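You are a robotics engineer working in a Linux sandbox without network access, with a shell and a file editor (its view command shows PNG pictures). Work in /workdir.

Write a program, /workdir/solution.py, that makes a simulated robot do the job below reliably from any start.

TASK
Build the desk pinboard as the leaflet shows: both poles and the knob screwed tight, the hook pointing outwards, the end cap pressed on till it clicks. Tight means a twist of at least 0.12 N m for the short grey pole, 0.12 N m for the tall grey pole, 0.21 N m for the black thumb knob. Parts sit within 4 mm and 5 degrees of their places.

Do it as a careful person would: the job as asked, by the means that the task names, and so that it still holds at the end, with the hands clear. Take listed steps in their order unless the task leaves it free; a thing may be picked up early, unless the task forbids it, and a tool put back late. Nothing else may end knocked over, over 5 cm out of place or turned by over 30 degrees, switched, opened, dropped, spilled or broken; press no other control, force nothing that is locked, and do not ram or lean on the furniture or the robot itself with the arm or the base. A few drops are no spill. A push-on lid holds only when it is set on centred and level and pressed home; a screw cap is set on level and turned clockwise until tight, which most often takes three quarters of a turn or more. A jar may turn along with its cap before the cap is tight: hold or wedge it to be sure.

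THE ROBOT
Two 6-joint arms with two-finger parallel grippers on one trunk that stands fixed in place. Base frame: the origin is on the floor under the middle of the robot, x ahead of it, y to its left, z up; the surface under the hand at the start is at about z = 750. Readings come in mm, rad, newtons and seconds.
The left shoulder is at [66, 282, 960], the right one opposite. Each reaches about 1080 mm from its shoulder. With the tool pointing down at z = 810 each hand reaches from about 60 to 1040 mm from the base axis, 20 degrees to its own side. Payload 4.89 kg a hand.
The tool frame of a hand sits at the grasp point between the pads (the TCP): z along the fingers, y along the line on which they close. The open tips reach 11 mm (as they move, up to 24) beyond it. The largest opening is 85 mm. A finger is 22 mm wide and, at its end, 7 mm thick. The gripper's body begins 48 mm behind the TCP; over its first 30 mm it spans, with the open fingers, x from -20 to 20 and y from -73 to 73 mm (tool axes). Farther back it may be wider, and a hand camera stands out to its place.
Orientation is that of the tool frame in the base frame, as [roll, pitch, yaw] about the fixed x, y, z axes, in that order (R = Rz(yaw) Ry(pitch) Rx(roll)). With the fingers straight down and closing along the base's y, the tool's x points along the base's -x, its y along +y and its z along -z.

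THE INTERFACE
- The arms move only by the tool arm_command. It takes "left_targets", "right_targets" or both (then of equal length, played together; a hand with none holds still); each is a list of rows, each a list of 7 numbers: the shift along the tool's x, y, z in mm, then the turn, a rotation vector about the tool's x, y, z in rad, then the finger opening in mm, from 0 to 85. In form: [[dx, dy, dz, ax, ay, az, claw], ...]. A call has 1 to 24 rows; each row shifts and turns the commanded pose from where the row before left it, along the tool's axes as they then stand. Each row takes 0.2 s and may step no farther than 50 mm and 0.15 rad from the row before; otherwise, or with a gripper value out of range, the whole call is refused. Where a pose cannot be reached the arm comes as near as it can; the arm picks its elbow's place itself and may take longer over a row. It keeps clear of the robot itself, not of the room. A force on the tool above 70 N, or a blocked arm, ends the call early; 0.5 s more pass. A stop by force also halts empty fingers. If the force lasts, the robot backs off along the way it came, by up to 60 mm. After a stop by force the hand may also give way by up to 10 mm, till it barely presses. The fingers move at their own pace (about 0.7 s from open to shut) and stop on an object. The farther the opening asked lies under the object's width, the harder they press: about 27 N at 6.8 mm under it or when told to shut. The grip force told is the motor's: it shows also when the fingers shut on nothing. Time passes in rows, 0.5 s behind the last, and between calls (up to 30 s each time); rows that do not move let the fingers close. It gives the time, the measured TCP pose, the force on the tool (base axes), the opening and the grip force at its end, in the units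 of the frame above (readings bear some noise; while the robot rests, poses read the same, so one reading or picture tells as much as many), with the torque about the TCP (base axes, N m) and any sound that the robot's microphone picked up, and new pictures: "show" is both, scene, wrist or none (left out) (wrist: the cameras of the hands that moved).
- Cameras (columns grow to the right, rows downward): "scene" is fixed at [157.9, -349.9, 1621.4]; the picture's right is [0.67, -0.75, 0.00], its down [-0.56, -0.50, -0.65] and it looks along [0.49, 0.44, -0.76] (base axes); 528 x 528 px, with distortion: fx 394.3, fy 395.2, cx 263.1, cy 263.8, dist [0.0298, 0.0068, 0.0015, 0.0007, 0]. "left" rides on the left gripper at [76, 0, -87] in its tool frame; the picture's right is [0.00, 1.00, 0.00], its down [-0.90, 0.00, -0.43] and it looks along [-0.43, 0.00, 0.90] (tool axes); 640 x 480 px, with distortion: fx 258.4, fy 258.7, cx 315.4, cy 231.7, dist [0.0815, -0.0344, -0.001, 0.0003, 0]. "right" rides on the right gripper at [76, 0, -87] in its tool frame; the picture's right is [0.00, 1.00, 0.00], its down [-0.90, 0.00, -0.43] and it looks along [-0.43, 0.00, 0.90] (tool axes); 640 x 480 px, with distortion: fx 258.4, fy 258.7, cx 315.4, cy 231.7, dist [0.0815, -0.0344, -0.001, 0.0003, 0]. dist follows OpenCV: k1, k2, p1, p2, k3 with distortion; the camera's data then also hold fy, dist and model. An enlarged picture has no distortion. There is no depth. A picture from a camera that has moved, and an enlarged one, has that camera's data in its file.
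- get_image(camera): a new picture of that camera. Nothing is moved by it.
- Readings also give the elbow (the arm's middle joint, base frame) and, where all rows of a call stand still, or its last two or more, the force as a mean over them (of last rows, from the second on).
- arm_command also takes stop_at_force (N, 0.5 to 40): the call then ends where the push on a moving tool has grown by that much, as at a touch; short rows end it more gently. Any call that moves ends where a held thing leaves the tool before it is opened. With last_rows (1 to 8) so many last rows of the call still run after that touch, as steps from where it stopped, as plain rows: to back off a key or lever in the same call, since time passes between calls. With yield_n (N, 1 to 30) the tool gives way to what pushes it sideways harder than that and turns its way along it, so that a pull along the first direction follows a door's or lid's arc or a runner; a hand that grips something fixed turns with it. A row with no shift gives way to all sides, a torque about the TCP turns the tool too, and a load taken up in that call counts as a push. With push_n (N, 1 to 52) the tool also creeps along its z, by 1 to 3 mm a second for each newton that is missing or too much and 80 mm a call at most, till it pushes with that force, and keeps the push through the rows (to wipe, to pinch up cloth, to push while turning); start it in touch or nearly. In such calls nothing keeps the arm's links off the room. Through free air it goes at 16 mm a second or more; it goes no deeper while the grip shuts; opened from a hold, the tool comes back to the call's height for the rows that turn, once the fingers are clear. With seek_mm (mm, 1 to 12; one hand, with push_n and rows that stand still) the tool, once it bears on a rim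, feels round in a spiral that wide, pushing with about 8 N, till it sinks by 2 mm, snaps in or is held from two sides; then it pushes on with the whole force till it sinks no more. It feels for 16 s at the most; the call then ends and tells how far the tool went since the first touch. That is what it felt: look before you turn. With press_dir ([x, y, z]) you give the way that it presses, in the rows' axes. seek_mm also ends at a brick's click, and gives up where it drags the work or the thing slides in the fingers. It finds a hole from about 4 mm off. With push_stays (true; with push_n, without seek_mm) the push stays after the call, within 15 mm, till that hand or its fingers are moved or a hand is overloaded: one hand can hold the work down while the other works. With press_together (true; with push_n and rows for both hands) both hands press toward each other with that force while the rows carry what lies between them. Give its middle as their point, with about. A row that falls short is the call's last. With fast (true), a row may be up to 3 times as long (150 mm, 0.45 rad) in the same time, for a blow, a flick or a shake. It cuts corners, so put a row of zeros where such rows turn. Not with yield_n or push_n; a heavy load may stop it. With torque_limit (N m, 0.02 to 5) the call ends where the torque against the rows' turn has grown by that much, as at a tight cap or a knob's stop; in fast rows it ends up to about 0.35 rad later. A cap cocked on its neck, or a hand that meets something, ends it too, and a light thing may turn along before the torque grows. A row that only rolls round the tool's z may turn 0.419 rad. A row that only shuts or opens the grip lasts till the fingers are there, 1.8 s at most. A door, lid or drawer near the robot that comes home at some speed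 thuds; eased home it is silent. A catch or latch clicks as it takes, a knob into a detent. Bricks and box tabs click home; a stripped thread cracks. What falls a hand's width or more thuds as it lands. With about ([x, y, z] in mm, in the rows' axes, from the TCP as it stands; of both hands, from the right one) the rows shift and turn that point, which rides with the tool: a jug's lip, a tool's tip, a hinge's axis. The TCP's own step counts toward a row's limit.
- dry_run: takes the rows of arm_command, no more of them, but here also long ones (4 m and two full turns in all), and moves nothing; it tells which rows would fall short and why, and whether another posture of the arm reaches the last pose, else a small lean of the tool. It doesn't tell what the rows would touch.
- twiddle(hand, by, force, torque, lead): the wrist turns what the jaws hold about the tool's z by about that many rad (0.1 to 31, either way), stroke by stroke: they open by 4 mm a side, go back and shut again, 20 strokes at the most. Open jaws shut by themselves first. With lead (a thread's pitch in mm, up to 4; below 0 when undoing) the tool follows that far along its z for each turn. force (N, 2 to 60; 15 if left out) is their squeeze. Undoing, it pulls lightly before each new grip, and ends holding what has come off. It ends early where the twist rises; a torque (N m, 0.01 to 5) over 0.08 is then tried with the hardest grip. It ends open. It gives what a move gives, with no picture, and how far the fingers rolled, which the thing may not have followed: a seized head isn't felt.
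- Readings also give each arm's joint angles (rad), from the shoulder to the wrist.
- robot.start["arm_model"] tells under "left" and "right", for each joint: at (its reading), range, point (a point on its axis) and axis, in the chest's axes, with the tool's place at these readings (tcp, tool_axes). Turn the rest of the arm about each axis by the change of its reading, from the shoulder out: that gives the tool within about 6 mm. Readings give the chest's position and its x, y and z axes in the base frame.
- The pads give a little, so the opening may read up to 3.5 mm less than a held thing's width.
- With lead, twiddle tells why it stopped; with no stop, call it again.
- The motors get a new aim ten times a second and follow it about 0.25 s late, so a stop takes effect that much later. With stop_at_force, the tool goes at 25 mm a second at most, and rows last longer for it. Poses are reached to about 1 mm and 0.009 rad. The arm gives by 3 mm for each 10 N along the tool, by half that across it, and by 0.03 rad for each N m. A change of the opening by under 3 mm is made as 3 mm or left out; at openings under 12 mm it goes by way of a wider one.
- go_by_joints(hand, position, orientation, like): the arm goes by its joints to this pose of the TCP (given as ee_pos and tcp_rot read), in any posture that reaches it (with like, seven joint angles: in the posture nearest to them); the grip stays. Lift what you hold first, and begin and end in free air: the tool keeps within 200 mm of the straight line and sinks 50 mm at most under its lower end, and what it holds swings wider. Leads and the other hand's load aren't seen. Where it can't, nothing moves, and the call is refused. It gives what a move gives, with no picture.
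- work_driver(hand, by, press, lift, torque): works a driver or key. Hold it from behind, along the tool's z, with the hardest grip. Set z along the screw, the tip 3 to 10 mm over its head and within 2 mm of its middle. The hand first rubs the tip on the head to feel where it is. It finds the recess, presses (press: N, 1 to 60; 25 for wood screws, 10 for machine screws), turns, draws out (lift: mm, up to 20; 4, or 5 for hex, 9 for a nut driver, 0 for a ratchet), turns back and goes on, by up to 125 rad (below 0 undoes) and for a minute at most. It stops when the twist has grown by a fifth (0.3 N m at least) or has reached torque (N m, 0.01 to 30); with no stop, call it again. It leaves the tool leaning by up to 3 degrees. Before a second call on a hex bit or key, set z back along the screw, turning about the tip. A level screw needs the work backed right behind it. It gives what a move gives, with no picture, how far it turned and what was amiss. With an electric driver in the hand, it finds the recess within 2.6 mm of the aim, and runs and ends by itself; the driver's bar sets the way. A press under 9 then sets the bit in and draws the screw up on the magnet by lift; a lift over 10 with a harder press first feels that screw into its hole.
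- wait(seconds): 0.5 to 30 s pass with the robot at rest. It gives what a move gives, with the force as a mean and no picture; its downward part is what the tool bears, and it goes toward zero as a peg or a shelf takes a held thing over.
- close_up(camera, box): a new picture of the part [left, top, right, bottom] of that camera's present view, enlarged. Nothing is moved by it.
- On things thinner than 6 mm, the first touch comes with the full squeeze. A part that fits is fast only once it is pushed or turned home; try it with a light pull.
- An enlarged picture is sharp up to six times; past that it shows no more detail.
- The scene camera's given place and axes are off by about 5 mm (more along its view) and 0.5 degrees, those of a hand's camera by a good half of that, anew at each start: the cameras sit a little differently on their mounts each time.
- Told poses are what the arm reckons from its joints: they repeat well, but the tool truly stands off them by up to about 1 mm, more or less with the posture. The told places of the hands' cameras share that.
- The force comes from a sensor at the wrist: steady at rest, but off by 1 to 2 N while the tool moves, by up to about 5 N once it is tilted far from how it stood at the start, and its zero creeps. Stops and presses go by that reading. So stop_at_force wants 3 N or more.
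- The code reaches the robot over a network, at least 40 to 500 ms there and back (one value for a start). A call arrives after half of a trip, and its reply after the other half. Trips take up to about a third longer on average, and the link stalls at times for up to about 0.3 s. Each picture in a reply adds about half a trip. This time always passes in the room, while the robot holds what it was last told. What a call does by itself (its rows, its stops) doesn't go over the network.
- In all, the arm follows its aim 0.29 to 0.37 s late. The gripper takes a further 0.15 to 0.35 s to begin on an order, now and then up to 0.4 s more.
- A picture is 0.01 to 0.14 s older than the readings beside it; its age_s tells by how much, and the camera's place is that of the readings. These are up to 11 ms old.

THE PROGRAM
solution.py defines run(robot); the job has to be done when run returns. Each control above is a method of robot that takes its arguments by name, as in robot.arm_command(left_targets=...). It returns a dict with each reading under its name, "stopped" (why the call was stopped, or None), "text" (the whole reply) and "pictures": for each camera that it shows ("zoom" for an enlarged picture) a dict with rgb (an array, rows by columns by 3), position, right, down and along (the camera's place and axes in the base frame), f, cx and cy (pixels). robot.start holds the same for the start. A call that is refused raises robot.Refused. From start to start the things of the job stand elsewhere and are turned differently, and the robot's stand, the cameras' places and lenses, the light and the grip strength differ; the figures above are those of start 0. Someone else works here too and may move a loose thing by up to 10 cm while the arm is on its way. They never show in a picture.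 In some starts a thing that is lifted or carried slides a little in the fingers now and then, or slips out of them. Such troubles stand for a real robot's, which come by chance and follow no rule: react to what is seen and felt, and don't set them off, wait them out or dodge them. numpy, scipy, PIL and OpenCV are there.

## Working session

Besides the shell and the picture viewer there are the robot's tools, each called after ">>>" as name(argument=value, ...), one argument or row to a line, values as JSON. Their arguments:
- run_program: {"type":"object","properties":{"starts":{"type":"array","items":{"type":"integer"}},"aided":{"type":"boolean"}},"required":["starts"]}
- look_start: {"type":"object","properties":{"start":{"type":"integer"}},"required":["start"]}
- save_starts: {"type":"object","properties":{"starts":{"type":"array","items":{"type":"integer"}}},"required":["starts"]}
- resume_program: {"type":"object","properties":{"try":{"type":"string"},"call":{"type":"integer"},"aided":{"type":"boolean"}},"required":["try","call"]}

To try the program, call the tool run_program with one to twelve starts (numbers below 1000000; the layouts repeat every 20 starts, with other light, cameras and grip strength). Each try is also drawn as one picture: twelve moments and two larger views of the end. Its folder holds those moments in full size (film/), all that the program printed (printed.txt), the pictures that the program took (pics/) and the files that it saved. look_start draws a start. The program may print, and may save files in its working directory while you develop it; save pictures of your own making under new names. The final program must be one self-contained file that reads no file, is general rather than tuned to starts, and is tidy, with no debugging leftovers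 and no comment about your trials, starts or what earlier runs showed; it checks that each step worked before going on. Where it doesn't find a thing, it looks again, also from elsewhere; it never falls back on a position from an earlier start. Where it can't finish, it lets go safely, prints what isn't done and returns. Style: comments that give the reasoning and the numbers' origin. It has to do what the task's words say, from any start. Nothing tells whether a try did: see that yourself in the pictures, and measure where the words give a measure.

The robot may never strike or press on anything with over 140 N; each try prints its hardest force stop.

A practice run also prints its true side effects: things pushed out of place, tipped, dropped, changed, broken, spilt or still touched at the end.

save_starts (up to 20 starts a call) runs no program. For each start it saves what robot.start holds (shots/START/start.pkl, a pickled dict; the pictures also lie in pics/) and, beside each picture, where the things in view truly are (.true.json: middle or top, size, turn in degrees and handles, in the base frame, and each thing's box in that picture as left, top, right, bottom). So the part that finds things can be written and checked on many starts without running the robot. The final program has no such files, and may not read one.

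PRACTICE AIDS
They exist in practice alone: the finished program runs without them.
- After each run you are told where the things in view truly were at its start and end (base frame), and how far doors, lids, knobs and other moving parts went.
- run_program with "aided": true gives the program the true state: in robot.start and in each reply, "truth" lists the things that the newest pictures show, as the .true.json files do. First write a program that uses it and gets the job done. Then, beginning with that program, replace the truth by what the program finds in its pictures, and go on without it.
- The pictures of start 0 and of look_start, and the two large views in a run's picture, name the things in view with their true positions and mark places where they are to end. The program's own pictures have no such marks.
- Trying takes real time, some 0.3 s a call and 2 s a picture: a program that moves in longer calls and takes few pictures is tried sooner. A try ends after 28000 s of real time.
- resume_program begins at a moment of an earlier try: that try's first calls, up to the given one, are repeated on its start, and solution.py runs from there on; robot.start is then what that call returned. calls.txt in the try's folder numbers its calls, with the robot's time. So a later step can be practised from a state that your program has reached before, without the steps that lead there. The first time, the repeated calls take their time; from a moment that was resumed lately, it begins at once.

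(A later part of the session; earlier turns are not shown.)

```bash
cd /workdir; cat src/40_arm.py src/55_desk.py
```

```text
# ======================================================================================
# An arm, its gripper and its camera
# ======================================================================================

# Lengths from robot.start["arm_model"]: the upper arm, the forearm, the link between the
# last two wrist joints, the TCP's distance from them, and how far the tool runs inward of
# the plane in which the arm bends.
UPPER_ARM, FOREARM, WRIST_LINK, TOOL, OFFSET = 425.0, 392.0, 100.0, 242.0, 134.0
REACH = UPPER_ARM + FOREARM - 10   # never quite stretched
TRUNK = 200.0                      # the wrist stays this far ahead of the robot's middle
ROLL_LIMIT = 2.98                  # the last joint ends at 3.05


class Setback(Exception):
    """A step did not work; it may be tried again."""


class Arm:
    def __init__(self, robot, hand):
        self.robot, self.hand = robot, hand
        self.side = 1 if hand == "left" else -1
        self.root = np.add(robot.start["chest position"], robot.start["arm_model"][hand]["point"][0])
        self.snapped = False   # whether a snap has been heard
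        self.read(robot.start)
        self.aim, self.opening = self.pose, 85.0
        # Where it waits: high, short of the desk, with its camera on the desk's middle.
        self.home = frame((400, 370 * self.side, 1200), turn(z=-0.85 * self.side) @ turn(y=-0.45) @ DOWN)
        self.lens = robot.start["pictures"][hand]
        self.camera = inverse(self.pose) @ camera_pose(self.lens)   # in the tool's frame, as told
        self.mount = np.eye(4)                                      # its correction
        self.touching = False
        self.refused = []                                           # poses that it would not go to
        self.part, self.in_hand, self.held = None, None, None       # what it holds, how, how wide

    # ---- geometry ----

    def wrist(self, place, axis):
        """For a tool at this place along this axis: the wrist's middle, the way in which
        the arm reaches out, the way to its left, and the way of the wrist's link."""
        middle = place - TOOL * axis
        x, y = (middle - self.root)[:2]
        bearing = math.atan2(y, x) + self.side * math.asin(min(OFFSET / math.hypot(x, y), 1))
        ahead = np.array([math.cos(bearing), math.sin(bearing), 0])
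        left = np.cross(UP, ahead)
        return middle, ahead, left, unit(np.cross(axis, left))

    def roll(self, pose):
        """The last joint's angle."""
        link = self.wrist(pose[:3, 3], pose[:3, 2])[3]
        return math.atan2(link @ pose[:3, 1], -link @ pose[:3, 0])

    def rolled(self, place, axis, roll):
        """The tool's pose at this place, along this axis, with the last joint at this angle."""
        link = self.wrist(place, axis)[3]
        return frame(place, np.array([-link, np.cross(link, axis), axis]).T @ turn(z=roll))

    def balls(self, pose):
        """Centres and radii of balls that fill the arm's links, and by how many mm the pose is in reach."""
        middle, ahead, left, link = self.wrist(pose[:3, 3], pose[:3, 2])
        inward, bend = -self.side * left, middle - WRIST_LINK * link
        out, up = (bend - self.root) @ ahead, (bend - self.root) @ UP
        span = math.hypot(out, up)
        margin = min(span - 250, REACH - span, bend[0] - TRUNK, middle[0] - TRUNK,
                     100 * (ROLL_LIMIT - abs(self.roll(pose))))
        rise = math.atan2(up, out) + math.acos(min((UPPER_ARM ** 2 + span ** 2 - FOREARM ** 2)
                                                   / (2 * UPPER_ARM * span), 1))
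        elbow = self.root + UPPER_ARM * (math.cos(rise) * ahead + math.sin(rise) * UP)
        # The radii are the housings' as pictures show them, and 8 mm to spare.
        links = [(self.root + 138 * inward, elbow + 138 * inward, 66),
                 (elbow + 138 * inward, elbow + 7 * inward, 66),
                 (elbow + 7 * inward, bend - 127 * inward, 50),
                 (bend - 150 * inward, bend, 48),
                 (bend - 20 * link, middle, 48),
                 (middle - 20 * pose[:3, 2], middle + 60 * pose[:3, 2], 48)]
        pieces = [np.linspace([*a, r], [*b, r], int(np.linalg.norm(b - a) / 25) + 2) for a, b, r in links]
        return np.vstack(pieces)[:, :3], np.vstack(pieces)[:, 3], margin

    def reaches(self, pose):
        return self.balls(pose)[2] > 0

    def bodies(self, pose, spare=0.0):
        """The arm with its tool at this pose, as the other arm has to mind it."""
        centres, radii, _ = self.balls(pose)
        return [(pose, gripper(self.width) + [CAMERA_HOUSING]), (np.eye(4), [Balls(centres, radii + spare)])]

    def facing(self, point, bearing, dip, distance):
        """The tool's pose from which the camera sees the point 8 degrees off the fingers' way,
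        in the middle of the field that they leave free."""
        eye = point - distance * (turn(z=bearing) @ turn(y=dip))[:, 0]
        axes = turn(z=bearing) @ turn(y=dip + 0.14 - math.pi / 2) @ DOWN
        return frame(eye - axes @ self.camera[:3, 3], axes)

    # ---- moving ----

    def read(self, reply):
        angles = reply[self.hand + "_tcp_rot"]
        self.pose = frame(reply[self.hand + "_ee_pos"], Rotation.from_euler("xyz", angles).as_matrix())
        self.width = reply[self.hand + "_gripper_width"]
        self.force = np.array(reply[self.hand + "_ft_force"])
        self.reply = reply
        self.snapped |= "heard: snap" in reply["text"]

    def rows(self, poses):
        """The command that leads the aim through the poses.

        The robot takes shifts to 0.1 mm; what a row loses by that, the next one makes up for.
        """
        rows = []
        for pose in poses:
            step = inverse(self.aim) @ pose
            step = np.r_[step[:3, 3].round(1), rotvec(step[:3, :3]).round(4)]
            self.aim = self.aim @ twist(step)
            rows.append([*map(float, [*step, self.opening])])
        return {self.hand + "_targets": rows}

    def follow(self, poses, **options):
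        """Play one row for each pose; returns why the arm stopped early, or None."""
        for first in range(0, len(poses), 24):
            self.read(self.robot.arm_command(**self.rows(poses[first:first + 24]), **options))
            stopped = self.reply["stopped"]
            miss = self.pose[:3, 3] - self.aim[:3, 3]
            if stopped and "on the row's line" in stopped:   # a touch, always on an upright way
                self.aim = raised(self.aim, miss[2])
            elif stopped or "push_n" in options:
                self.aim = self.pose
            elif np.linalg.norm(miss) > 8:
                self.aim, stopped = self.pose, "it fell short"
            elif not options and not self.touching:
                self.resync(miss)
            if stopped:
                return stopped
        return None

    def resync(self, miss):
        """Keep self.aim on the robot's own aim, from which the rows count.

        The arm stands up to 0.45 mm (each way) and 0.005 rad off its aim; more is drift.
        """
        self.aim = shifted(self.aim, miss * (1 if np.linalg.norm(miss) > 1 else 0.2))
        if np.linalg.norm(rotvec(self.aim[:3, :3].T @ self.pose[:3, :3])) > 0.011:
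            self.aim = frame(self.aim[:3, 3], self.pose[:3, :3])

    def move(self, pose, step=30, **options):
        return self.follow(between(self.aim, pose, step) + [pose], **options)

    def lift(self, by, step=15):
        return self.move(raised(self.aim, by), step)

    def feel_down(self, by, step=2.5, force=6):
        """Go down till something is touched; short rows keep the touch gentle."""
        return self.move(raised(self.aim, -by), step, stop_at_force=force)

    def height(self, goal):
        """How far the held part is aimed over this goal."""
        return (self.aim @ self.in_hand - goal)[2, 3]

    def weigh(self):
        """The mean force and torque on the tool while it rests."""
        self.read(self.robot.wait(seconds=0.5))
        return np.array([self.force, self.reply[self.hand + "_ft_torque"]])

    def grip(self, opening):
        self.opening = min(opening, 85.0)
        self.follow([self.aim] * 3)

    def load(self):
        """Points on what it holds, in the tool's frame."""
        return apply(self.in_hand, skin(self.part.solids, 12)) if self.part else None

    def check_hold(self):
        if self.part and abs(self.width - self.held) > 2:
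            raise Setback(f"the {self.part.name} has slipped out of its grip")

    # ---- looking ----

    def look(self, points, margin=12):
        """An enlarged picture that frames the points, as far as the camera sees them."""
        local = apply(inverse(self.pose @ self.camera), points)
        slopes = local[:, :2] / np.maximum(local[:, 2:], 20)
        # The lens's first term of distortion is all that matters for framing.
        slopes *= 1 + self.lens["dist"][0] * np.minimum((slopes ** 2).sum(1, keepdims=True), 1)
        size = np.array(self.lens["rgb"].shape[1::-1])
        pixels = np.clip(self.lens["f"] * slopes + [self.lens["cx"], self.lens["cy"]], 0, size)
        low, high = pixels.min(0) - margin, pixels.max(0) + margin
        box = size * np.clip(((high - low) / size).max(), 1 / 6, 1)   # sharp up to six times
        corner = np.clip((low + high - box) / 2, 0, size - box)
        reply = self.robot.close_up(camera=self.hand, box=[*map(round, [*corner, *(corner + box)])])
        return View(reply["pictures"]["zoom"], self.hand, self.mount, [(self.pose, gripper(self.width))])


def between(start, end, step):
    """Poses on the straight way, at most step mm and 0.14 rad (a row's limit is 0.15) apart."""
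    shift, swing = end[:3, 3] - start[:3, 3], rotvec(start[:3, :3].T @ end[:3, :3])
    count = math.ceil(max(np.linalg.norm(shift) / step, np.linalg.norm(swing) / 0.14, 1e-3))
    return [frame(start[:3, 3] + share * shift, start[:3, :3] @ turn(*(share * swing)))
            for share in np.arange(1, count + 1) / count]


# ======================================================================================
# The desk as the robot knows it, and moving about over it
# ======================================================================================

HOVER = 55.0   # lifts a pole out of its block, and brings the finger tips over any part
SEEN = 0.5     # a thing's edges find a support of 0.6 to 1 at its place, under 0.45 elsewhere


def placed(parts):
    """The parts' solids in the pinboard's frame."""
    return [moved(solid, part.place[:3, 3]) for part in parts for solid in part.solids]


class Desk:
    def __init__(self, robot):
        self.robot = robot
        self.arms = [Arm(robot, "left"), Arm(robot, "right")]
        self.base, self.parts = Thing("base", BASE), kit()
        self.block, self.rest = Thing("pole block", POLE_BLOCK, 2), Thing("panel rest", PANEL_REST, 2)
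        self.things = [self.base, *self.parts, self.block, self.rest, *bystanders()]
        self.top, self.walls = None, []
        self.hues = {}    # the desk's, for each hand's camera
        self.built = []   # the parts that are on the pinboard

    def bodies(self, *without):
        for arm in self.arms:
            if arm.part:
                arm.part.pose = arm.pose @ arm.in_hand
        return [thing.body for thing in self.things if thing.pose is not None and thing not in without]

    def obstacles(self, arm, *without):
        other = self.other(arm)
        return self.bodies(arm.part, *without) + self.walls + other.bodies(other.aim, 10)

    def other(self, arm):
        return self.arms[arm is self.arms[0]]

    def to_do(self):
        return [part for part in self.parts if part not in self.built]

    def goal(self, part):
        return self.base.pose @ part.place

    def on_board(self, part):
        """Whether the part is on its stud or pole, however far down."""
        off = inverse(self.goal(part)) @ part.pose
        return np.linalg.norm(off[:2, 3]) < 4 and off[2, 2] > 0.98 and -4 < off[2, 3] < part.over

    def move_board(self, pose):
        for part in self.built:
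            part.pose = pose @ inverse(self.base.pose) @ part.pose
        self.base.pose = pose

    # ---- moving ----

    def way(self, arm, start, goal):
        return clear_way(arm, start, goal, arm.opening, self.obstacles(arm), arm.load())

    def go(self, arm, goal):
        if np.linalg.norm((goal - arm.aim)[:3] * [50, 50, 50, 1]) < 3:
            return
        stops = self.way(arm, arm.aim, goal)
        stopped = "no way is clear" if stops is None else arm.follow(
            way_through(arm, stops, 25 if arm.part else 40) + [goal])
        arm.check_hold()
        if stopped:
            arm.refused.append(goal)
            raise Setback(f"the {arm.hand} arm did not get there: {stopped}")

    def park(self, arm):
        self.go(arm, arm.home)
        if not arm.part and arm.opening < 85:
            arm.grip(85)   # open fingers leave the camera most room

    def travel(self, arm, goal, opening=None):
        """Go there with the other arm out of the way, and with the fingers no wider than need be."""
        self.park(self.other(arm))
        if opening is not None and opening < arm.opening:
            arm.grip(opening)
        self.go(arm, goal)
        if opening is not None and opening > arm.opening:
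            arm.grip(opening)

    def withdraw(self, arm):
        """Take a hand straight up, till it and what it holds are out from among the things."""
        for _ in range(20):
            room = clearance(arm, arm.aim, arm.opening, self.obstacles(arm), 20.0, arm.load())
            if room[:-1].min() >= 20 or not arm.reaches(raised(arm.aim, 15)):
                break
            if arm.move(raised(arm.aim, 15), 5, stop_at_force=20):
                break
        arm.touching = False

    # ---- measuring ----

    def view(self, arm, points):
        return arm.look(points).behind(self.other(arm).bodies(self.other(arm).pose))

    def fit(self, solids, guess, views, subjects, *spreads, about=None):
        """Fit the subjects' solids to views in which all other things may hide something.

        Of several spreads, a later and wider one has to do clearly better to be believed.
        """
        views = [view.behind(self.bodies(*subjects)) for view in views]
        fits = [fit(solids, guess, views, spread, about) for spread in spreads]
        return max(enumerate(fits), key=lambda pair: pair[1].support - 0.05 * pair[0])[1]

    def board(self):
        """The pinboard as far as it is built, as one thing. The hook is left out, since it droops."""
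        board = Thing("board", BASE + placed(part for part in self.built if part.solids is not HOOK))
        board.pose = self.base.pose
        return board

    def fit_board(self, part, views, rims):
        """Where the views show the board, exactly so at the rims that the part goes over.

        All that is built makes sure that no edge is taken for another. But the parts have up
        to 1 mm of play, so the last word goes to those that the rims belong to.
        """
        about = frame(rims.mean(0))
        everything = [self.base] + [other for other in self.built if other.solids is not HOOK]
        rough = self.fit(self.board().solids, self.base.pose, views, everything,
                         (5, 5, 3, 0.004, 0.004, 0.02), about=about)
        if rough.support < 0.45:
            raise Setback("the base is not where it was")
        poles = [other for other in self.built if other.solids in POLES]
        carriers, solids = (([self.parts[0]], placed(self.parts[:1])) if part.solids is CUP
                            else ([self.base] + poles, BASE + placed(poles)))
        back = self.base.pose @ inverse(rough.pose)
        exact = self.fit(solids, self.base.pose, [view.moved(back) for view in views], carriers,
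                         (1.2, 1.2, 0.6, 0.001, 0.001, 0.005), about=about)
        return inverse(back) @ exact.pose

    def measure(self, arm, thing, guess, *spreads):
        view = self.view(arm, apply(guess, thing.hull.skin(40)))
        return self.fit(thing.solids, guess, [view], [thing], *spreads)

    def measure_loose(self, arm, part):
        """Look whether a loose part is still where it was, exactly where, and which way round."""
        if part.pose[2, 2] > 0.9:
            lean = 0.03 if part.solids in POLES + (PANEL,) else 0
            found = self.measure(arm, part, part.pose, (6, 6, 1, lean, lean, 0 if part.round else 0.04))
        else:
            # A fallen part's ends are told apart in close-ups of each.
            views = [self.view(arm, apply(part.pose, (0, 0, z)) + Box(*[(-30, 30)] * 3).skin(60))
                     for z in (5, part.hull.high[2] - 5)]
            same, other = (self.fit(part.solids, guess, views, [part], (6, 6, 1, 0, 0, 0.05))
                           for guess in (part.pose, part.reversed(part.pose)))
            found = other if other.support > same.support + 0.02 and part.solids is not SPACER else same
        if found.support < SEEN:
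            raise Setback(f"the {part.name} is no longer where it was")
        part.pose = found.pose
```

```bash
cd /workdir; cat src/58_survey.py src/62_witness.py src/50_plan.py
```

```text
# ======================================================================================
# Looking over the whole desk: at the start, and whenever something is not as expected
# ======================================================================================

class Survey:
    """Finds things in a set of views, the large ones first, and updates their poses.

    Colours propose a few places for a thing; its edges decide among them and give its pose.
    What is not found keeps its pose, since it may only be hidden.
    """

    def __init__(self, desk, views, things):
        self.desk, self.views, self.scan = desk, views, Scan(views, desk.top, desk.hues)
        self.found = []
        held = [arm.part for arm in desk.arms]
        loose = [thing for thing in things if thing not in [desk.rest, *desk.built, *held]]
        for thing in sorted(loose, key=Thing.bulk, reverse=True):
            if thing is desk.base:
                self.find_board()
            elif self.find(thing, [thing]) and thing.solids is PANEL and not thing.astray:
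                desk.rest.pose = thing.pose @ inverse(IN_HOLDER)

    def find_board(self):
        desk = self.desk
        board = desk.board()
        if self.find(board, [desk.base, *desk.built]):
            desk.move_board(board.pose)

    def expected(self, thing):
        """Where the thing was, and the places off the desk top where it may be."""
        desk = self.desk
        poses = [] if thing.pose is None else [thing.pose]
        if thing.solids in POLES and desk.block.pose is not None:
            poses += [desk.block.pose @ frame((x, 0, 0)) @ IN_HOLDER for x in (-32, 32)]
        if thing.astray and thing in desk.to_do()[:1] and desk.base.pose is not None:
            poses.append(raised(desk.goal(thing), thing.proud / 2))
        return poses

    def find(self, thing, subjects):
        judge = self.scan.judge(thing)
        guesses = []
        for rest in [*thing.rests, *(thing.falls if thing.astray else [])]:
            poses = self.scan.candidates(thing, judge, rest)
            guesses += poses + [thing.reversed(pose) for pose in poses
                                if len(thing.spins) != 2 and thing.yaw_shows(pose) and thing.solids is not LEAFLET]

        def colour(pose):
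            return judge(pose[None], ring_points(thing, raised(pose, -TABLE)))[0]

        best = (0, None)
        for guess in self.expected(thing) + sorted(filter(lambda guess: colour(guess) > 0.08, guesses),
                                                   key=colour, reverse=True):
            if colour(guess) + 1 < best[0]:
                continue
            found = self.refine(thing, guess, subjects)
            if found.support > SEEN and found.support + colour(found.pose) > best[0]:
                best = (found.support + colour(found.pose), found.pose)
        if best[1] is not None:
            thing.pose = best[1]
            self.scan.explain(thing)
            self.found += subjects
        return best[1] is not None

    def refine(self, thing, guess, subjects):
        along = 70 if thing.solids is LEAFLET else 10   # a leaflet's colours hardly tell where it ends
        spreads = [(10, along, 0, 0, 0, 0.06 if thing.yaw_shows(guess) else 0)]
        about = frame(apply(guess, thing.middle), turn(z=math.atan2(guess[1, 2], guess[0, 2])))
        if thing.astray:   # it may lie partly on something else
            spreads.append((10, 10, 15, 0, 0.2 if thing.yaw_shows(guess) else 0, spreads[0][5]))
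        return self.desk.fit(thing.solids, guess, self.views, subjects, *spreads, about=about)


# Ways to fly over the desk: how far short of its back edge, how far shifted to the right, how turned.
FLIGHTS = ((290, 0, 0), (400, 110, 0.6), (220, -110, -0.6))


class Surveyor:
    """Takes the hands' cameras over the desk."""

    def __init__(self, desk):
        self.desk = desk
        self.calibrated = False
        self.scan = None   # the latest

    def find_desk(self):
        """Find the desk's top and the walls, from high up and near the robot."""
        desk, room = self.desk, Box((300, 1200), (-950, 950), (TABLE, TABLE))
        for arm in desk.arms:
            arm.lift(1220 - arm.aim[2, 3], 45)
            arm.move(frame((540, 240 * arm.side, 1220), DOWN), 45)
        views = [desk.view(arm, room.skin(300)) for arm in desk.arms]
        # The task says that the desk lies under the hands at the start.
        scan = Scan(views, room, {}, Box((600, 850), (-600, 550), (TABLE, TABLE)))
        desk.top, desk.hues = scan.desk_top(), {tints.view.hand: tints.hue for tints in scan.tints}
        desk.top.low[1] -= 100   # to the right it runs on, out of sight
        # The desk stands in a corner: walls rise about 20 mm behind its back and its left edge.
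        back, left, far = *(desk.top.high[:2] + 15), 3000
        desk.walls = [(np.eye(4), [Box(*spans)]) for spans in (
            ((0, far), (-far, far), (TABLE - 150, TABLE)),
            ((back, far), (-far, far), (0, far)), ((0, far), (left, far), (0, far)))]

    def fly_over(self, arms, flight):
        """Views from these hands, 450 mm over the desk."""
        desk, views = self.desk, []
        back, left = desk.top.high[:2]
        near, aside, yaw = flight
        for arm in desk.arms:
            desk.park(arm)
        for arm in arms:
            first, second = (230, 480) if arm.side > 0 else (730, 980)
            stations = [(near, first), (near - 200, first), (near - 200, second), (near, second)]
            stations += [(near, 1230)] * (arm.side < 0)
            for x, y in [(back - dx, left - dy - aside) for dx, dy in stations]:
                pose = pulled_in(arm, frame((x, y, 1200), turn(z=yaw) @ DOWN))
                if clearance(arm, pose, 85, desk.obstacles(arm), 25.0).min() >= 25:
                    desk.go(arm, pose)
                    strip = Box((desk.top.low[0], back), (y - 300, y + 300), (TABLE, TABLE))
                    views.append(desk.view(arm, strip.skin(300)))
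            desk.park(arm)
        return views

    def survey(self, wanted):
        """Bring all poses up to date; look again from elsewhere till the wanted things are found."""
        views = []
        for flight in FLIGHTS:
            views = views[-9:] + self.fly_over([arm for arm in self.desk.arms if not arm.part], flight)
            survey = Survey(self.desk, views, self.desk.things)
            self.scan = survey.scan
            missing = [thing for thing in wanted if thing not in survey.found]
            if not missing:
                return
            for thing in missing:
                thing.astray = True
        raise Setback("not found: " + ", ".join(thing.name for thing in missing))

    def calibrate(self):
        """Calibrate both cameras on the ledge, which is large, bright and sharp-edged."""
        desk, ledge = self.desk, self.desk.parts[0]
        # Till then the cameras disagree by some mm, so each looks for the ledge on its own.
        if not any(Survey(desk, self.fly_over([arm], flight), [ledge]).found
                   for flight, arm in product(FLIGHTS, desk.arms)):
            raise Setback("the ledge is not found")
        for arm in desk.arms:
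            views = []
            for yaw, aside in ((0, 0), (-1.48, 0), (1.48, 0), (0, 100 * arm.side)):
                x, y, _ = apply(ledge.pose, ledge.middle)
                desk.travel(arm, frame((x, y + aside, 1060), turn(z=yaw) @ DOWN))
                views.append(arm.look(apply(ledge.pose, ledge.hull.skin(300)), 20))
            mount, pose, error = calibrate(LEDGE, ledge.pose, views, arm.mount)
            if not error < 1:
                raise Setback(f"the {arm.hand} camera's views of the ledge do not agree")
            arm.mount, ledge.pose = mount, pose
        self.calibrated = True

    def free_spots(self, part):
        """Places with bare desk far round them, the best first: roomy, and near the part."""
        room = VOXEL * cv2.distanceTransform(np.uint8(self.scan.bare > 0.5), cv2.DIST_L2, 5)
        cells = np.argwhere(room > np.linalg.norm(part.hull.high - part.hull.low) / 2 + 15)
        places = self.scan.low[:2] + VOXEL * cells
        worth = np.minimum(room[tuple(cells.T)], 80) - 0.1 * np.linalg.norm(places - part.pose[:2, 3], axis=1)
        places = places[np.argsort(-worth)]
        while len(places):
            yield frame((*places[0], part.pose[2, 3]), part.pose[:3, :3])
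            places = places[np.linalg.norm(places - places[0], axis=1) > 60]


# ======================================================================================
# One hand's camera watches what the other hand does
# ======================================================================================

class Witness:
    """Measures a part against the rims on the board, from two sides.

    Part and board are seen in the same pictures, so the errors of arms and cameras cancel.
    keep_clear: bodies that the arm has to leave room for.
    """

    def __init__(self, desk, arm, part, rims, keep_clear=()):
        self.desk, self.arm, self.part, self.rims = desk, arm, part, rims
        self.lookouts = self.choose_lookouts(desk.obstacles(arm) + list(keep_clear))

    def choose_lookouts(self, bodies):
        desk, arm, other = self.desk, self.arm, self.desk.other(self.arm)
        points = (self.rims[:, None] + Box((-9, 9), (-9, 9), (2, 12)).skin(20)).reshape(-1, 3)
        middle = points.mean(0)
        screens = desk.bodies(*([] if other.part else [self.part])) + other.bodies(other.aim)
        options = []
        for bearing, dip, distance in product(np.radians(range(-135, 136, 15)), (0.5, 0.75, 1.05),
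                                              (260, 340, 450, 600)):
            pose = arm.facing(middle, bearing, dip, distance)
            cost = 0.3 * strain(arm, pose) + 0.5 * dip + distance / 900
            if cost < math.inf and clearance(arm, pose, arm.opening, bodies, 40.0).min() >= 30:
                eye = (pose @ arm.camera)[:3, 3]
                cost += 4 * hidden(points, eye, screens + [(pose, gripper(arm.opening))]).mean()
                options.append((cost, unit(middle - eye), pose))
        while len(options) > 1:
            pair = min(combinations(options, 2), key=lambda pair: (
                pair[0][0] + pair[1][0] + 2 * (pair[0][1] @ pair[1][1]) ** 2))
            poses = self.nearest_first([option[2] for option in pair])
            barred = next((end for start, end in zip([arm.aim] + poses, poses)
                           if desk.way(arm, start, end) is None), None)
            if barred is None:
                return poses
            options = [option for option in options if option[2] is not barred]
        raise Setback("there is no room to look")

    def nearest_first(self, poses):
        return sorted(poses, key=lambda pose: np.linalg.norm(pose - self.arm.aim))

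    def sight(self, spread, about=None):
        """The part's pose as both lookouts show it; it is expected well within the spread."""
        desk, arm, part, views = self.desk, self.arm, self.part, []
        for pose in self.nearest_first(self.lookouts):
            desk.go(arm, pose)
            whole = desk.view(arm, apply(desk.base.pose, desk.board().hull.skin(40)))
            close = [desk.view(arm, rim + Box(*[(-35, 35)] * 3).skin(70)) for rim in self.rims]
            back = desk.base.pose @ inverse(desk.fit_board(part, [whole] + close, self.rims))
            views += [view.moved(back) for view in close + [desk.view(arm, apply(part.pose, part.hull.skin(40)))]]
        # In a grip the panel is as much thinner, rings and all, as the fingers have closed.
        holder = desk.other(arm)
        squash = np.diag([1, min(holder.width / 12, 1) if holder.part and part.solids is PANEL else 1, 1, 1])
        found = desk.fit(part.solids, part.pose @ squash, views, [part], np.divide(spread, 3), spread, about=about)
        if found.support < 0.45:
            raise Setback(f"the {part.name} is not seen where it should be")
        return found.pose @ inverse(squash)

# ======================================================================================
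# Planning: grips, routes and viewpoints that keep the whole arm clear of the room
# ======================================================================================

@lru_cache(None)
def hand_balls(opening):
    """Points on the hand, and the room that each wants: 0.5 mm at the tips, more further up."""
    solids = gripper(opening) + [CAMERA_HOUSING]
    points = np.vstack([solid.skin(7 if solid.high[2] > -10 else 13) for solid in solids])
    return points, 0.5 + 0.04 * (tip_reach(opening) - points[:, 2])


def clearance(arm, pose, opening, bodies, within, load=None):
    """The gaps between the bodies and the arm, with a load's points in the tool's frame.

    A pose out of reach counts as one more gap, below 0.
    """
    centres, sizes, margin = arm.balls(pose)
    points, radii = hand_balls(round(opening))
    if load is not None:
        points, radii = np.vstack([points, load]), np.r_[radii, np.zeros(len(load))]
    return np.r_[gaps(np.vstack([apply(pose, points), centres]), np.r_[radii, sizes], bodies, within),
                 within if margin > 0 else margin]


def crowding(arm, poses, opening, bodies, load=None):
    """0 where all the poses leave 12 mm of room, up to 1 for each tight spot, inf at a touch."""
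    worst = 0.0
    for pose in poses:
        room = clearance(arm, pose, opening, bodies, 12.0, load)
        if room.min() < 0:
            return math.inf
        worst = max(worst, ((1 - room / 12) ** 2).sum())
    return worst


def cheapest(options, extra_cost, limit=math.inf):
    """Of (cost, option) pairs, the one with the least cost once the dear extra is added."""
    best = (limit, None)
    for cost, option in sorted(options, key=lambda pair: pair[0]):
        if cost >= best[0]:
            break
        cost += extra_cost(option)
        if cost < best[0]:
            best = (cost, option)
    return best


def strain(arm, pose):
    """A cost for awkward poses: far from upright, rolled far, far away, or like one that failed."""
    slant = math.acos(np.clip(-pose[2, 2], -1, 1))
    if slant > 1.0 or not arm.reaches(pose):
        return math.inf
    failures = sum(np.linalg.norm((pose - other)[:3] * [100, 100, 100, 0.5]) < 70 for other in arm.refused)
    return (0.6 * slant + 0.1 * abs(arm.roll(pose)) + np.linalg.norm(pose[:3, 3] - arm.root) / 2000
            + 2 * failures)


def best_spin(arm, spins, at, grip, lift, opening, bodies, limit=math.inf):
    """The cost and the pose of a part at `at`, turned as suits the hand that comes down on it."""
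    options = [(strain(arm, at @ spin @ grip), at @ spin) for spin in spins]
    heights = np.linspace(0, lift, int(lift / 40) + 2)
    return cheapest(options, lambda pose: crowding(
        arm, [raised(pose @ grip, height) for height in heights], opening, bodies), limit)


def pulled_in(arm, pose):
    """The pose, drawn toward the shoulder till the arm reaches it."""
    for _ in range(30):
        if arm.reaches(pose):
            break
        pose = shifted(pose, 10 * unit((arm.root - pose[:3, 3]) * [1, 1, 0]))
    return pose


def way_through(arm, stops, step):
    """Poses from stop to stop; the last joint turns evenly, so it never runs into its end."""
    poses = [stops[0]]
    for start, end in zip(stops, stops[1:]):
        rolls = arm.roll(start), arm.roll(end)
        count = int(abs(rolls[1] - rolls[0]) / 0.8) + 1
        for share in np.arange(1, count + 1) / count:
            mix = start + share * (end - start)
            poses += between(poses[-1], arm.rolled(mix[:3, 3], unit(mix[:3, 2]),
                                                   np.interp(share, (0, 1), rolls)), step)
    return poses[1:]


def route(arm, start, goal, opening, bodies, load):
    """Stops on a way to the goal: straight if there is 25 mm of room, else up and over."""
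    def room_at(pose):
        return clearance(arm, pose, opening, bodies, 25.0, load).min()

    def shortfall(poses):
        """How much room is missing; near its ends a way cannot have more than they have."""
        worst = 0.0
        for pose in poses:
            wanted = min([25.0] + [room + 0.15 * np.linalg.norm((pose - end)[:3, 3]) - 2
                                   for end, room in ends])
            room = room_at(pose)
            if room < min(wanted, 2):
                return math.inf
            worst = max(worst, wanted - room)
        return 30 * worst

    ends = [(pose, room_at(pose)) for pose in (start, goal)]
    options = [[start, goal]]
    for rise, pull in product(range(0, 321, 40), (0, 120)):
        level = max(start[2, 3], goal[2, 3]) + rise
        first, last = (pulled_in(arm, raised(pose, level - pose[2, 3])) for pose in (start, goal))
        half_way = way_through(arm, [first, last], 40)
        middle = half_way[len(half_way) // 2]
        toward_home = unit(np.array([350, 150 * arm.side, level]) - middle[:3, 3])
        options.append([start, first, shifted(middle, pull * toward_home), last, goal])
    lengths = [np.linalg.norm(np.diff(np.array(stops)[:, :3, 3], axis=0), axis=1).sum()
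               for stops in options]
    _, stops = cheapest(zip(lengths, options), lambda stops: shortfall(way_through(arm, stops, 20)))
    return stops


def clear_way(arm, start, goal, opening, bodies, load=None):
    """The stops on a clear way, by way of the arm's home if need be; None if there is none."""
    plan = partial(route, arm, opening=opening, bodies=bodies, load=load)
    stops = plan(start, goal)
    if stops is None and start is not arm.home and goal is not arm.home:
        there, back = plan(start, arm.home), plan(arm.home, goal)
        stops = there and back and there + back[1:]
    return stops
```

```bash
cd /workdir; cat src/20_parts.py src/25_kit.py; cat dev/trace.py dev/lg.sh
```

```text
# ======================================================================================
# The kit, as measured in calibrated close-ups. The base's frame is the pinboard's: its
# origin lies on the desk midway between the studs, x runs from the short pole to the tall
# one and y to the back. The other parts have their origin under their holes.
# ======================================================================================

STUD = 135.0   # half the distance between the studs


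def stud(x, foot, top):
    """An M6 stud with its chamfered end."""
    return [Tube(3, (foot, top - 0.6), at=(x, 0)), Tube(2.4, (top - 0.01, top), at=(x, 0))]


def pole(length, foot=0.0):
    """A pole of 16 mm, chamfered to 11 mm at its top."""
    return [Tube(8, (foot, length - 3), "grey"), Tube(5.5, (length - 0.01, length))]


# Only the base's upper edges count: the lower ones drown in its shadow.
BASE = [Box((-159.7, 159.7), (-73, 26.4), (0, 13.6), "slate", edges=False),
        Box((-159.7, 159.7), (-73, 26.4), (13.59, 13.6)),
        *stud(-STUD, 14, 31), *stud(STUD, 14, 31)]
LEDGE = [Box((-150, 150), (-14.9, 14.9), (0, 3.9), "cream"),
         Tube(4, (3.99, 4), at=(-STUD, 0)), Tube(5, (3.99, 4), at=(STUD, 0)),
         Box((-116, -55), (-67.2, -14.9), (0, 3.9), "cream"),
         Tube(24, (4, 14), "cream", bore=21, at=(-88, -41)),
         Box((-54.8, 114.8), (-62.9, -15.3), (0, 19.6), "cream")]
SHORT_POLE = pole(145)
TALL_POLE = pole(187.5) + stud(0, 187.5, 201.5)
PANEL = [Box((-119, 119), (-6, 6), (0, 119.5), "cream", edges=False),   # its edges are rounded
         Box((-114.6, 114.6), (-6.05, 6.05), (6, 113.8), "pink"),
         *(Tube(12.5, zs, "cream", bore=8.6, at=(x, 0))
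           for x in (-STUD, STUD) for zs in ((0, 18), (102, 120)))]
SPACER = [Tube(12, (0, 45.2), "purple", bore=8.6)]
HOOK = [Tube(13.5, (0, 15), "black", bore=8.6),
        Box((-59.7, -12), (-6.3, 6.3), (0.5, 7.1), "black"),
        Box((-59.7, -53.8), (-6.3, 6.3), (7.1, 21.1), "black")]
CAP = [Tube(11.9, (0, 16.8), "cream"), Tube(8, (16.8, 19.5), "cream", edges=False)]
SHELF = [Tube(60, (0, 8), "wood", bore=8.6), Tube(15, (8, 23), "cream", bore=8.6)]
KNOB = [Tube(15.7, (6, 18), "black"), Tube(11, (0, 6), "black", edges=False),
        Tube(9, (18, 20.5), "black", edges=False)]
CUP = [Tube(20, (2, 62), "teal", bore=17), Tube(17, (0, 3), "teal", edges=False)]


# What else stands on the desk. The leaflet is a board that leans back by 0.31 rad on a foot.
POLE_BLOCK = [Box((-60, 60), (-30, 30), (0, 36), "wood")]
PANEL_REST = [Box((-76, 76), (-28, 28), (0, 28), "wood")]
LEAFLET = [Box((-210, 210), (0, 0.01), (0, 305)), Box((-210, 210), (0, 4), (0, 200), "cream", edges=False),
           Box((-210, 210), (4, 130), (0, 45), edges=False)]
WIPER = [Box((-52, 52), (-22, 22), (0, 21), "blue")]
CARDS = [Box((-38, 38), (-25, 25), (0, 20), "yellow")]


def tip_reach(opening):
    """How far the finger tips stand beyond the TCP: 24 mm when shut, 11 mm when open.

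    The fingers swing on links of 57 mm, which stand straight at an opening of 12 mm.
    """
    return 24.2 - 57 + math.sqrt(57 ** 2 - (opening / 2 - 6) ** 2)


def gripper(opening):
    """The gripper's solids in the tool's frame, as the other hand's camera shows them."""
    half, tip = opening / 2, tip_reach(opening)
    solids = [Tube(39, (-190, -98)), Box((-20, 20), (-42, 42), (-100, -48)),
              Box((-56, -30), (-19, 19), (-122, -80))]
    for side in (-1, 1):
        solids += [Box((-11, 11), (side * half, side * (half + 7.5)), (tip - 38, tip)),
                   Box((-11, 11), (side * half, side * (half + 14)), (tip - 38, tip - 8)),
                   Box((-14, 14), (side * half, side * (half + 30)), (tip - 54, tip - 40)),
                   Box((-20, 20), (side * min(half, 0.55 * half + 3), side * (0.45 * half + 54)),
                       (-98, tip - 50))]
    return solids


CAMERA_HOUSING = Box((38, 98), (-14, 14), (-125, -82))


UPRIGHT = np.eye(4)
IN_HOLDER = frame((0, 0, 6))   # the block and the rest carry poles and panel 6 mm over the desk
ALL_ROUND = np.radians(range(0, 360, 10))
POLES = (SHORT_POLE, TALL_POLE)


class Thing:
    """Something on the desk; its pose is None till it has been found.

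    rests: the ways in which it is set out on the desk. yaws: how it may be turned then.
    falls: the other ways in which it may come to rest, looked for once it has gone astray.
    """

    def __init__(self, name, solids, spins=1, rests=(UPRIGHT,), yaws=ALL_ROUND):
        self.name, self.solids, self.rests, self.yaws, self.pose = name, solids, rests, yaws, None
        self.falls, self.astray = [], False
        self.hull = hull(solids)
        self.middle = (self.hull.low + self.hull.high) / 2
        # The turns about its z that leave it looking the same.
        self.spins = [frame(axes=turn(z=2 * math.pi * k / spins)) for k in range(spins)]
        self.round = spins > 2

    @property
    def body(self):
        return self.pose, self.solids

    def bulk(self):
        length, width, height = self.hull.high - self.hull.low
        return length * width, height

    def yaw_shows(self, pose):
        return not self.round or abs(pose[2, 2]) < 0.9

    def reversed(self, pose):
        """The pose with the thing's ends swapped, by half a turn about the upright through its middle."""
        about = frame(apply(pose, self.middle))
        return about @ frame(axes=turn(z=math.pi)) @ inverse(about) @ pose


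def bystanders():
    """What stands on the desk beside the kit. Leaflets are set up to be read from the front."""
    leaflets = [Thing("leaflet", LEAFLET, 1, [frame(axes=turn(x=-0.31))], np.radians(range(-120, -59, 5)))
                for _ in range(2)]
    return leaflets + [Thing("wiper", WIPER, 2), Thing("cards", CARDS, 2)]


# A way to hold a part: the pads close on `width` mm, about the upright line through (x, y),
# with their ends no lower than `floor`. At heading 0 they close along the part's y.
Hold = namedtuple("Hold", "x y floor width heading")

# Where a part meets the end of a pole or stud: the point of the part that has to be lined
# up, and how high over its place the part is then.
Gate = namedtuple("Gate", "point height")


class Part(Thing):
    """place: its origin on the pinboard. twist: what the task calls tight, in N m.
    proud: how high over its place it may come to rest before it is screwed or pressed home.
    sight: how high over its first gate it waits, so that the rim under it stays in view."""

    def __init__(self, name, solids, place, gates, holds, spins=24, twist=0.0, proud=0.0, sight=25.0):
        super().__init__(name, solids, spins)
        self.place, self.holds, self.twist, self.proud = frame(place), holds, twist, proud
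        self.gates = gates if isinstance(gates, list) else [Gate((0, 0, 0), gates)]
        self.over = self.gates[0].height + sight
        self.fits = self.spins if self.round else self.spins[:1]
        radius, length = self.hull.high[0], self.hull.high[2]
        self.rolls = self.round and length > radius   # it can lie on its side
        if self.rolls:
            self.falls.append(frame((0, 0, radius), turn(y=math.pi / 2)))
        if solids in (CAP, KNOB, CUP):
            self.falls.append(frame((0, 0, length), turn(y=math.pi)))
        if solids in POLES + (PANEL,):
            self.rests = [] if self.round else [IN_HOLDER]   # the poles are looked for in their block

    def rims(self, goal):
        """The middles of the rims that the part first goes over, when its place is the goal."""
        gate = self.gates[0]
        points = [(-STUD, 0, 0), (STUD, 0, 0)] if self.solids is LEDGE else [gate.point]
        return apply(raised(goal, gate.height), points)

    def grips(self):
        """(cost, width, the tool's pose in the part's frame) for all ways to grip the part.

        A part that is to be screwed is best held along its axis, since it needs no new grip then.
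        """
        for hold, lean in product(self.holds, LEANS):
            yield abs(lean) * (3 if self.twist else 1), hold.width, grip_pose(hold, lean)
        if not self.rolls:
            return
        # A hand that leans by about 45 degrees can stand a lying part up, or lay an upturned one down.
        width, length = self.holds[0].width, self.hull.high[2]
        upturned = frame((0, 0, length), turn(x=math.pi))
        for off, lean, side in product((0, 25, -25, 50) if length > 100 else (0,), (0.79, 0.62, 0.96), (-1, 1)):
            hold = Hold(0, 0, max(length / 2 - 14 + off, 3), width, 0)
            for end in (UPRIGHT, upturned):
                yield 3 + abs(off) / 100 + abs(lean - 0.79), width, end @ side_grip(hold, side * lean)
            if lean == 0.79:
                yield 3 + abs(off) / 100, width, side_grip(hold._replace(floor=length / 2 - 11 + off),
                                                           side * math.pi / 2)


LEANS = np.radians([0, 10, -10, 20, -20, 30, -30, 40, -40, 50, -50])


def kit():
    """The parts in the leaflet's order."""
    half, quarter = math.pi, math.pi / 2
    hook_holds = [Hold(0, 0, 2.5, 27, side + off) for side in (0, half) for off in (0, -0.35, 0.35)]
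    hook_holds += [Hold(-23.1, 0, 2.5, 73.2, side) for side in (quarter, -quarter)]
    rings = [Gate((STUD, 0, 0), 187.5), Gate((-STUD, 0, 0), 145),
             Gate((STUD, 0, 102), 85.5), Gate((-STUD, 0, 102), 43)]
    return [
        # The ledge's holes have 1 and 2 mm of play, so it is lined up at a third of the way between them.
        Part("ledge", LEDGE, (0, 0, 14), [Gate((-STUD / 3, 0, 0), 17)],
             [Hold(0, -39, 6, 48, 0), Hold(30, -39, 6, 48, half)], 1, sight=55),
        Part("short pole", SHORT_POLE, (-STUD, 0, 18), 13, [Hold(0, 0, 115, 16, 0)], twist=0.12, proud=7),
        Part("tall pole", TALL_POLE, (STUD, 0, 18), 13, [Hold(0, 0, 158, 16, 0)], twist=0.12, proud=7),
        Part("panel", PANEL, (0, 0, 18), rings, [Hold(-30, 0, 88, 12, side) for side in (0, half)], 2),
        Part("spacer", SPACER, (STUD, 0, 138), 67.5, [Hold(0, 0, 20, 24, 0)]),
        Part("hook", HOOK, (-STUD, 0, 138), 25, hook_holds, 1),
        Part("end cap", CAP, (-STUD, 0, 154), 9, [Hold(0, 0, 3, 24, 0)], proud=5),
        Part("shelf", SHELF, (STUD, 0, 183), 22.5, [Hold(0, 0, 10, 30, 0)]),
        Part("knob", KNOB, (STUD, 0, 206), 13.5, [Hold(0, 0, 4, 31, 0)], twist=0.21, proud=7),
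        Part("cup", CUP, (-88, -41, 18), 10, [Hold(0, 0, 34, 40, 0)]),
    ]


def grip_pose(hold, lean):
    """The tool's pose in the part's frame; it leans about the line on which the pads close."""
    axes = turn(z=hold.heading) @ DOWN @ turn(y=lean)
    tip = tip_reach(hold.width)
    # A leaning pad is shifted toward its low corner, so that it still covers a low part.
    on_line = np.array([-8 * math.sin(lean), 0, tip - 6])
    low_corner = np.array([-11 * np.sign(math.sin(lean)), 0, tip])
    return frame((*(np.array([hold.x, hold.y]) - (axes @ on_line)[:2]),
                  hold.floor - (axes @ low_corner)[2]), axes)


def side_grip(hold, lean):
    """A leaning grip in which the finger tips stay 1.5 mm off the desk that the part lies on."""
    grip = grip_pose(hold, lean)
    way = np.sign(grip[0, 2])
    corners = apply(grip, [(x, 0, tip_reach(hold.width)) for x in (-11, 11)])
    return shifted(grip, (way * (hold.width / 2 - 1.5 - (way * corners[:, 0]).max()), 0, 0))


# ---- dev tracing
import pickle,time,traceback,sys
LOG=open('log.txt','w')
np.set_printoptions(precision=2,suppress=True,linewidth=200)
def log(*a): print(*a,file=LOG,flush=True)
_print=print
def print(*a,**k):
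    _print(*a,**k)
    if 'file' not in k: log('PRINT',*a)
def ps(P): return 'None' if P is None else f"{P[:3,3].round(1)} r{np.degrees(rotvec(P[:3,:3]/np.linalg.norm(P[:3,:3],axis=0))).round(1)}"
N=[0]; JOB=[]; TAG=['start']; QUIET=[0]
def snap(tag,view,*bodies):
    im=view.rgb.copy()
    for pose,solids in bodies:
        for u,v in Edges(view,solids,pose,8).pixels: cv2.circle(im,(int(round(u*16)),int(round(v*16))),14,(255,0,0),-1,cv2.LINE_AA,4)
    N[0]+=1; cv2.imwrite(f'v{N[0]:03d}_{tag}.jpg',im[::-1,::-1,::-1],[1,80])
def st(a,tag):
    r=a.reply; extra=[l[:110] for l in r['text'].split('\n') if not l.startswith(('left_','right_','chest','t:','left j','right j','stopped'))]
    rel='rel '+ps(inverse(JOB[0].goal(a.part))@a.pose@a.in_hand) if a.part else ''
    log(f"    [{tag}] t{r['t']:.0f} p{a.pose[:3,3]} F{a.force} T{np.array(r[a.hand+'_ft_torque'])} w{a.width} {rel} {'STOP '+r['stopped'][:130] if r['stopped'] else ''} {extra or ''}")
def ser(solids): return [(type(s).__name__,s.__dict__) for s in solids]
def serv(v): return dict(png=cv2.imencode('.png',v.rgb)[1],hand=v.hand,f=v.f,centre=v.centre,told=v.told,pose=v.pose,screens=[(p,ser(s)) for p,s in v.screens])
def hook(cls,name,after=None,before=None):
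    f=getattr(cls,name)
    def g(self,*a,**k):
        if before: before(self,*a,**k)
        t=time.process_time(); r=f(self,*a,**k)
        if after: after(self,r,time.process_time()-t,*a,**k)
        return r
    setattr(cls,name,g)
def a_follow(s,r,dt,poses,**o):
    miss=np.linalg.norm((s.pose-poses[-1])[:3,3])
    if r or 'push_n' in o or miss>3.5 or 'heard' in s.reply['text']: st(s,f'{s.hand} n{len(poses)} {o} miss{miss:.1f}')
hook(Arm,'follow',a_follow)
hook(Arm,'grip',lambda s,r,dt,w:w==0 and st(s,'shut'))
hook(Arm,'weigh',lambda s,r,dt:s.part and log(f"    w {(inverse(JOB[0].goal(s.part))@s.pose@s.in_hand)[:3,3]} F{r[0]} T{r[1]}"))
hook(Arm,'read',lambda s,r,dt,reply:'fingers rolled' in reply['text'] and st(s,'twiddle'))
def a_fit(s,f,dt,solids,guess,views,subjects,*spreads,about=None):
    if QUIET[0]: return
    fr=sys._getframe(2); who=fr.f_code.co_name
    if who=='fit_board': who='rough' if spreads[0][0]>2 else 'exact'
    if who=='measure': who=fr.f_back.f_code.co_name
    what='board' if subjects[0] is s.base or who=='exact' or len(solids)!=len(subjects[0].solids) or solids[0] is not subjects[0].solids[0] else 'part'
    tag=f"{TAG[0].replace(' ','')}_{who.replace('measure_','')}_{what}"
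    d=inverse(about if about is not None else frame(guess[:3,3]))
    log(f'  fit v{N[0]+1} {tag} sup {f.support:.2f} n{f.count} shift',ps(d@f.pose@inverse(guess)@inverse(d)))
    V=[v.behind(s.bodies(*subjects)) for v in views]
    if f.support<.55 or TAG[0] in DUMP and what=='part' and who=='sight': pickle.dump(dict(solids=ser(solids),guess=guess,views=[serv(v) for v in V],spread=spreads[-1],about=about,fit=tuple(f)),open(f'f{N[0]+1:03d}_{tag}.pkl','wb'))
    for v in V[:0 if who=='rough' and f.support>.55 else None]: snap(tag,v,(f.pose,solids))
DUMP=('knob','end cap')
hook(Desk,'fit',a_fit)
def state(job):
    return dict(things=[(t.pose,t.astray) for t in job.things],built=[p.name for p in job.built],top=ser([job.top]),hues=job.hues,walls=[(p,ser(s)) for p,s in job.walls],
        arms=[dict(aim=a.aim,opening=a.opening,mount=a.mount,camera=a.camera,touching=a.touching,in_hand=a.in_hand,part=a.part and a.part.name,held=a.held) for a in job.arms])
def b_survey(s,desk,views,things):
    QUIET[0]=1; pickle.dump(dict(state(desk),views=[serv(v) for v in views]),open(f'survey{N[0]+1:03d}.pkl','wb')); s.old={t:t.pose for t in desk.things}
def a_survey(s,r,dt,desk,views,things):
    QUIET[0]=0
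    log(f'SURVEY v{N[0]+1} {dt:.0f}s missing:',[t.name for t in things if t not in s.found+[desk.rest]],'; '.join(f'{t.name} {ps(t.pose)}' for t in s.found if t.astray or s.old[t] is not None and np.linalg.norm((t.pose-s.old[t])[:3,3])>8))
    for v in views: snap('survey',v,*[t.body for t in s.found])
hook(Survey,'__init__',a_survey,b_survey)
hook(Job,'__init__',lambda s,r,dt,robot:JOB.append(s))
hook(Surveyor,'find_desk',lambda s,r,dt:log('desk',s.desk.top.low,s.desk.top.high))
hook(Surveyor,'calibrate',lambda s,r,dt:log('cal',*[ps(a.mount) for a in s.desk.arms]))
def a_choose(s,r,dt,part,goal):
    if sys._getframe(2).f_code.co_name=='take':
        log(f'  choose {part.name}:',r and f'{r.arm.hand} w{r.width} grip {r.grip[:3,3].round()} lean {math.degrees(math.acos(min(1,-r.grip[2,2]))):.0f} roll {r.arm.roll(r.pose@r.grip):.2f} at {r.pose[:3,3].round()}',f'({dt:.1f}s)')
hook(Job,'choose',a_choose)
hook(Job,'hemmed_in',lambda s,r,dt:log('hemmed',[p.name for p in r],f'{dt:.0f}s'))
hook(Job,'put_down',lambda s,r,dt,arm,spot:log('put down',ps(spot)))
hook(Witness,'choose_lookouts',lambda s,r,dt,b:log(f'  lookouts {s.arm.hand}',*[((P@s.arm.camera)[:3,3]-s.rims.mean(0)).round() for P in r],f'({dt:.1f}s)'))
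hook(Witness,'sight',lambda s,r,dt,*a:log('  SIGHT' if s.desk.other(s.arm).part else '  INSPECT',s.part.name,ps(inverse(s.desk.goal(s.part))@r)))
hook(Fork,'rings',lambda s,r,dt,sp:log(f'  RINGS h{s.height:.0f} shift{s.shift[:2]}',r[0][0],r[0][1],f'{r[1]:.2f} w{s.guide.width}'))
def b_fit_on(s,part):
    TAG[0]=part.name; t=s.robot.wait(seconds=0.5)['t']; log('=====',part.name,f't{t:.0f}')
    f=f'state_{part.name.replace(" ","")}.pkl'
    if not __import__('os').path.exists(f): pickle.dump(dict(state(s),t=t),open(f,'wb'))
hook(Job,'fit_on',None,b_fit_on)
hook(Job,'regrip',None,lambda s,p:log('  REGRIP'))
def a_build(s,r,dt):
    for p in s.parts[5:6]: s.built.remove(p); s.inspect(p); s.built.append(p)
hook(Job,'build',a_build)
hook(Job,'finish',None,lambda s:log('FINISH',f"t{s.arms[0].reply['t']:.0f} cpu{time.process_time():.0f}"))
#!/bin/sh
# lg.sh run [from-pattern [to-pattern]]
sed -n "/${2:-.}/,/${3:-NEVER}/p" /workdir/runs/$1/log.txt | sed -e 's/  */ /g; s/\[ /[/g; s/ \]/]/g; s/STOP stopped in row \([0-9]*\).*force on the tool changed.*/STOP\1/; s/{.stop_at_force.: /{/' | cut -c1-${W:-230}
```

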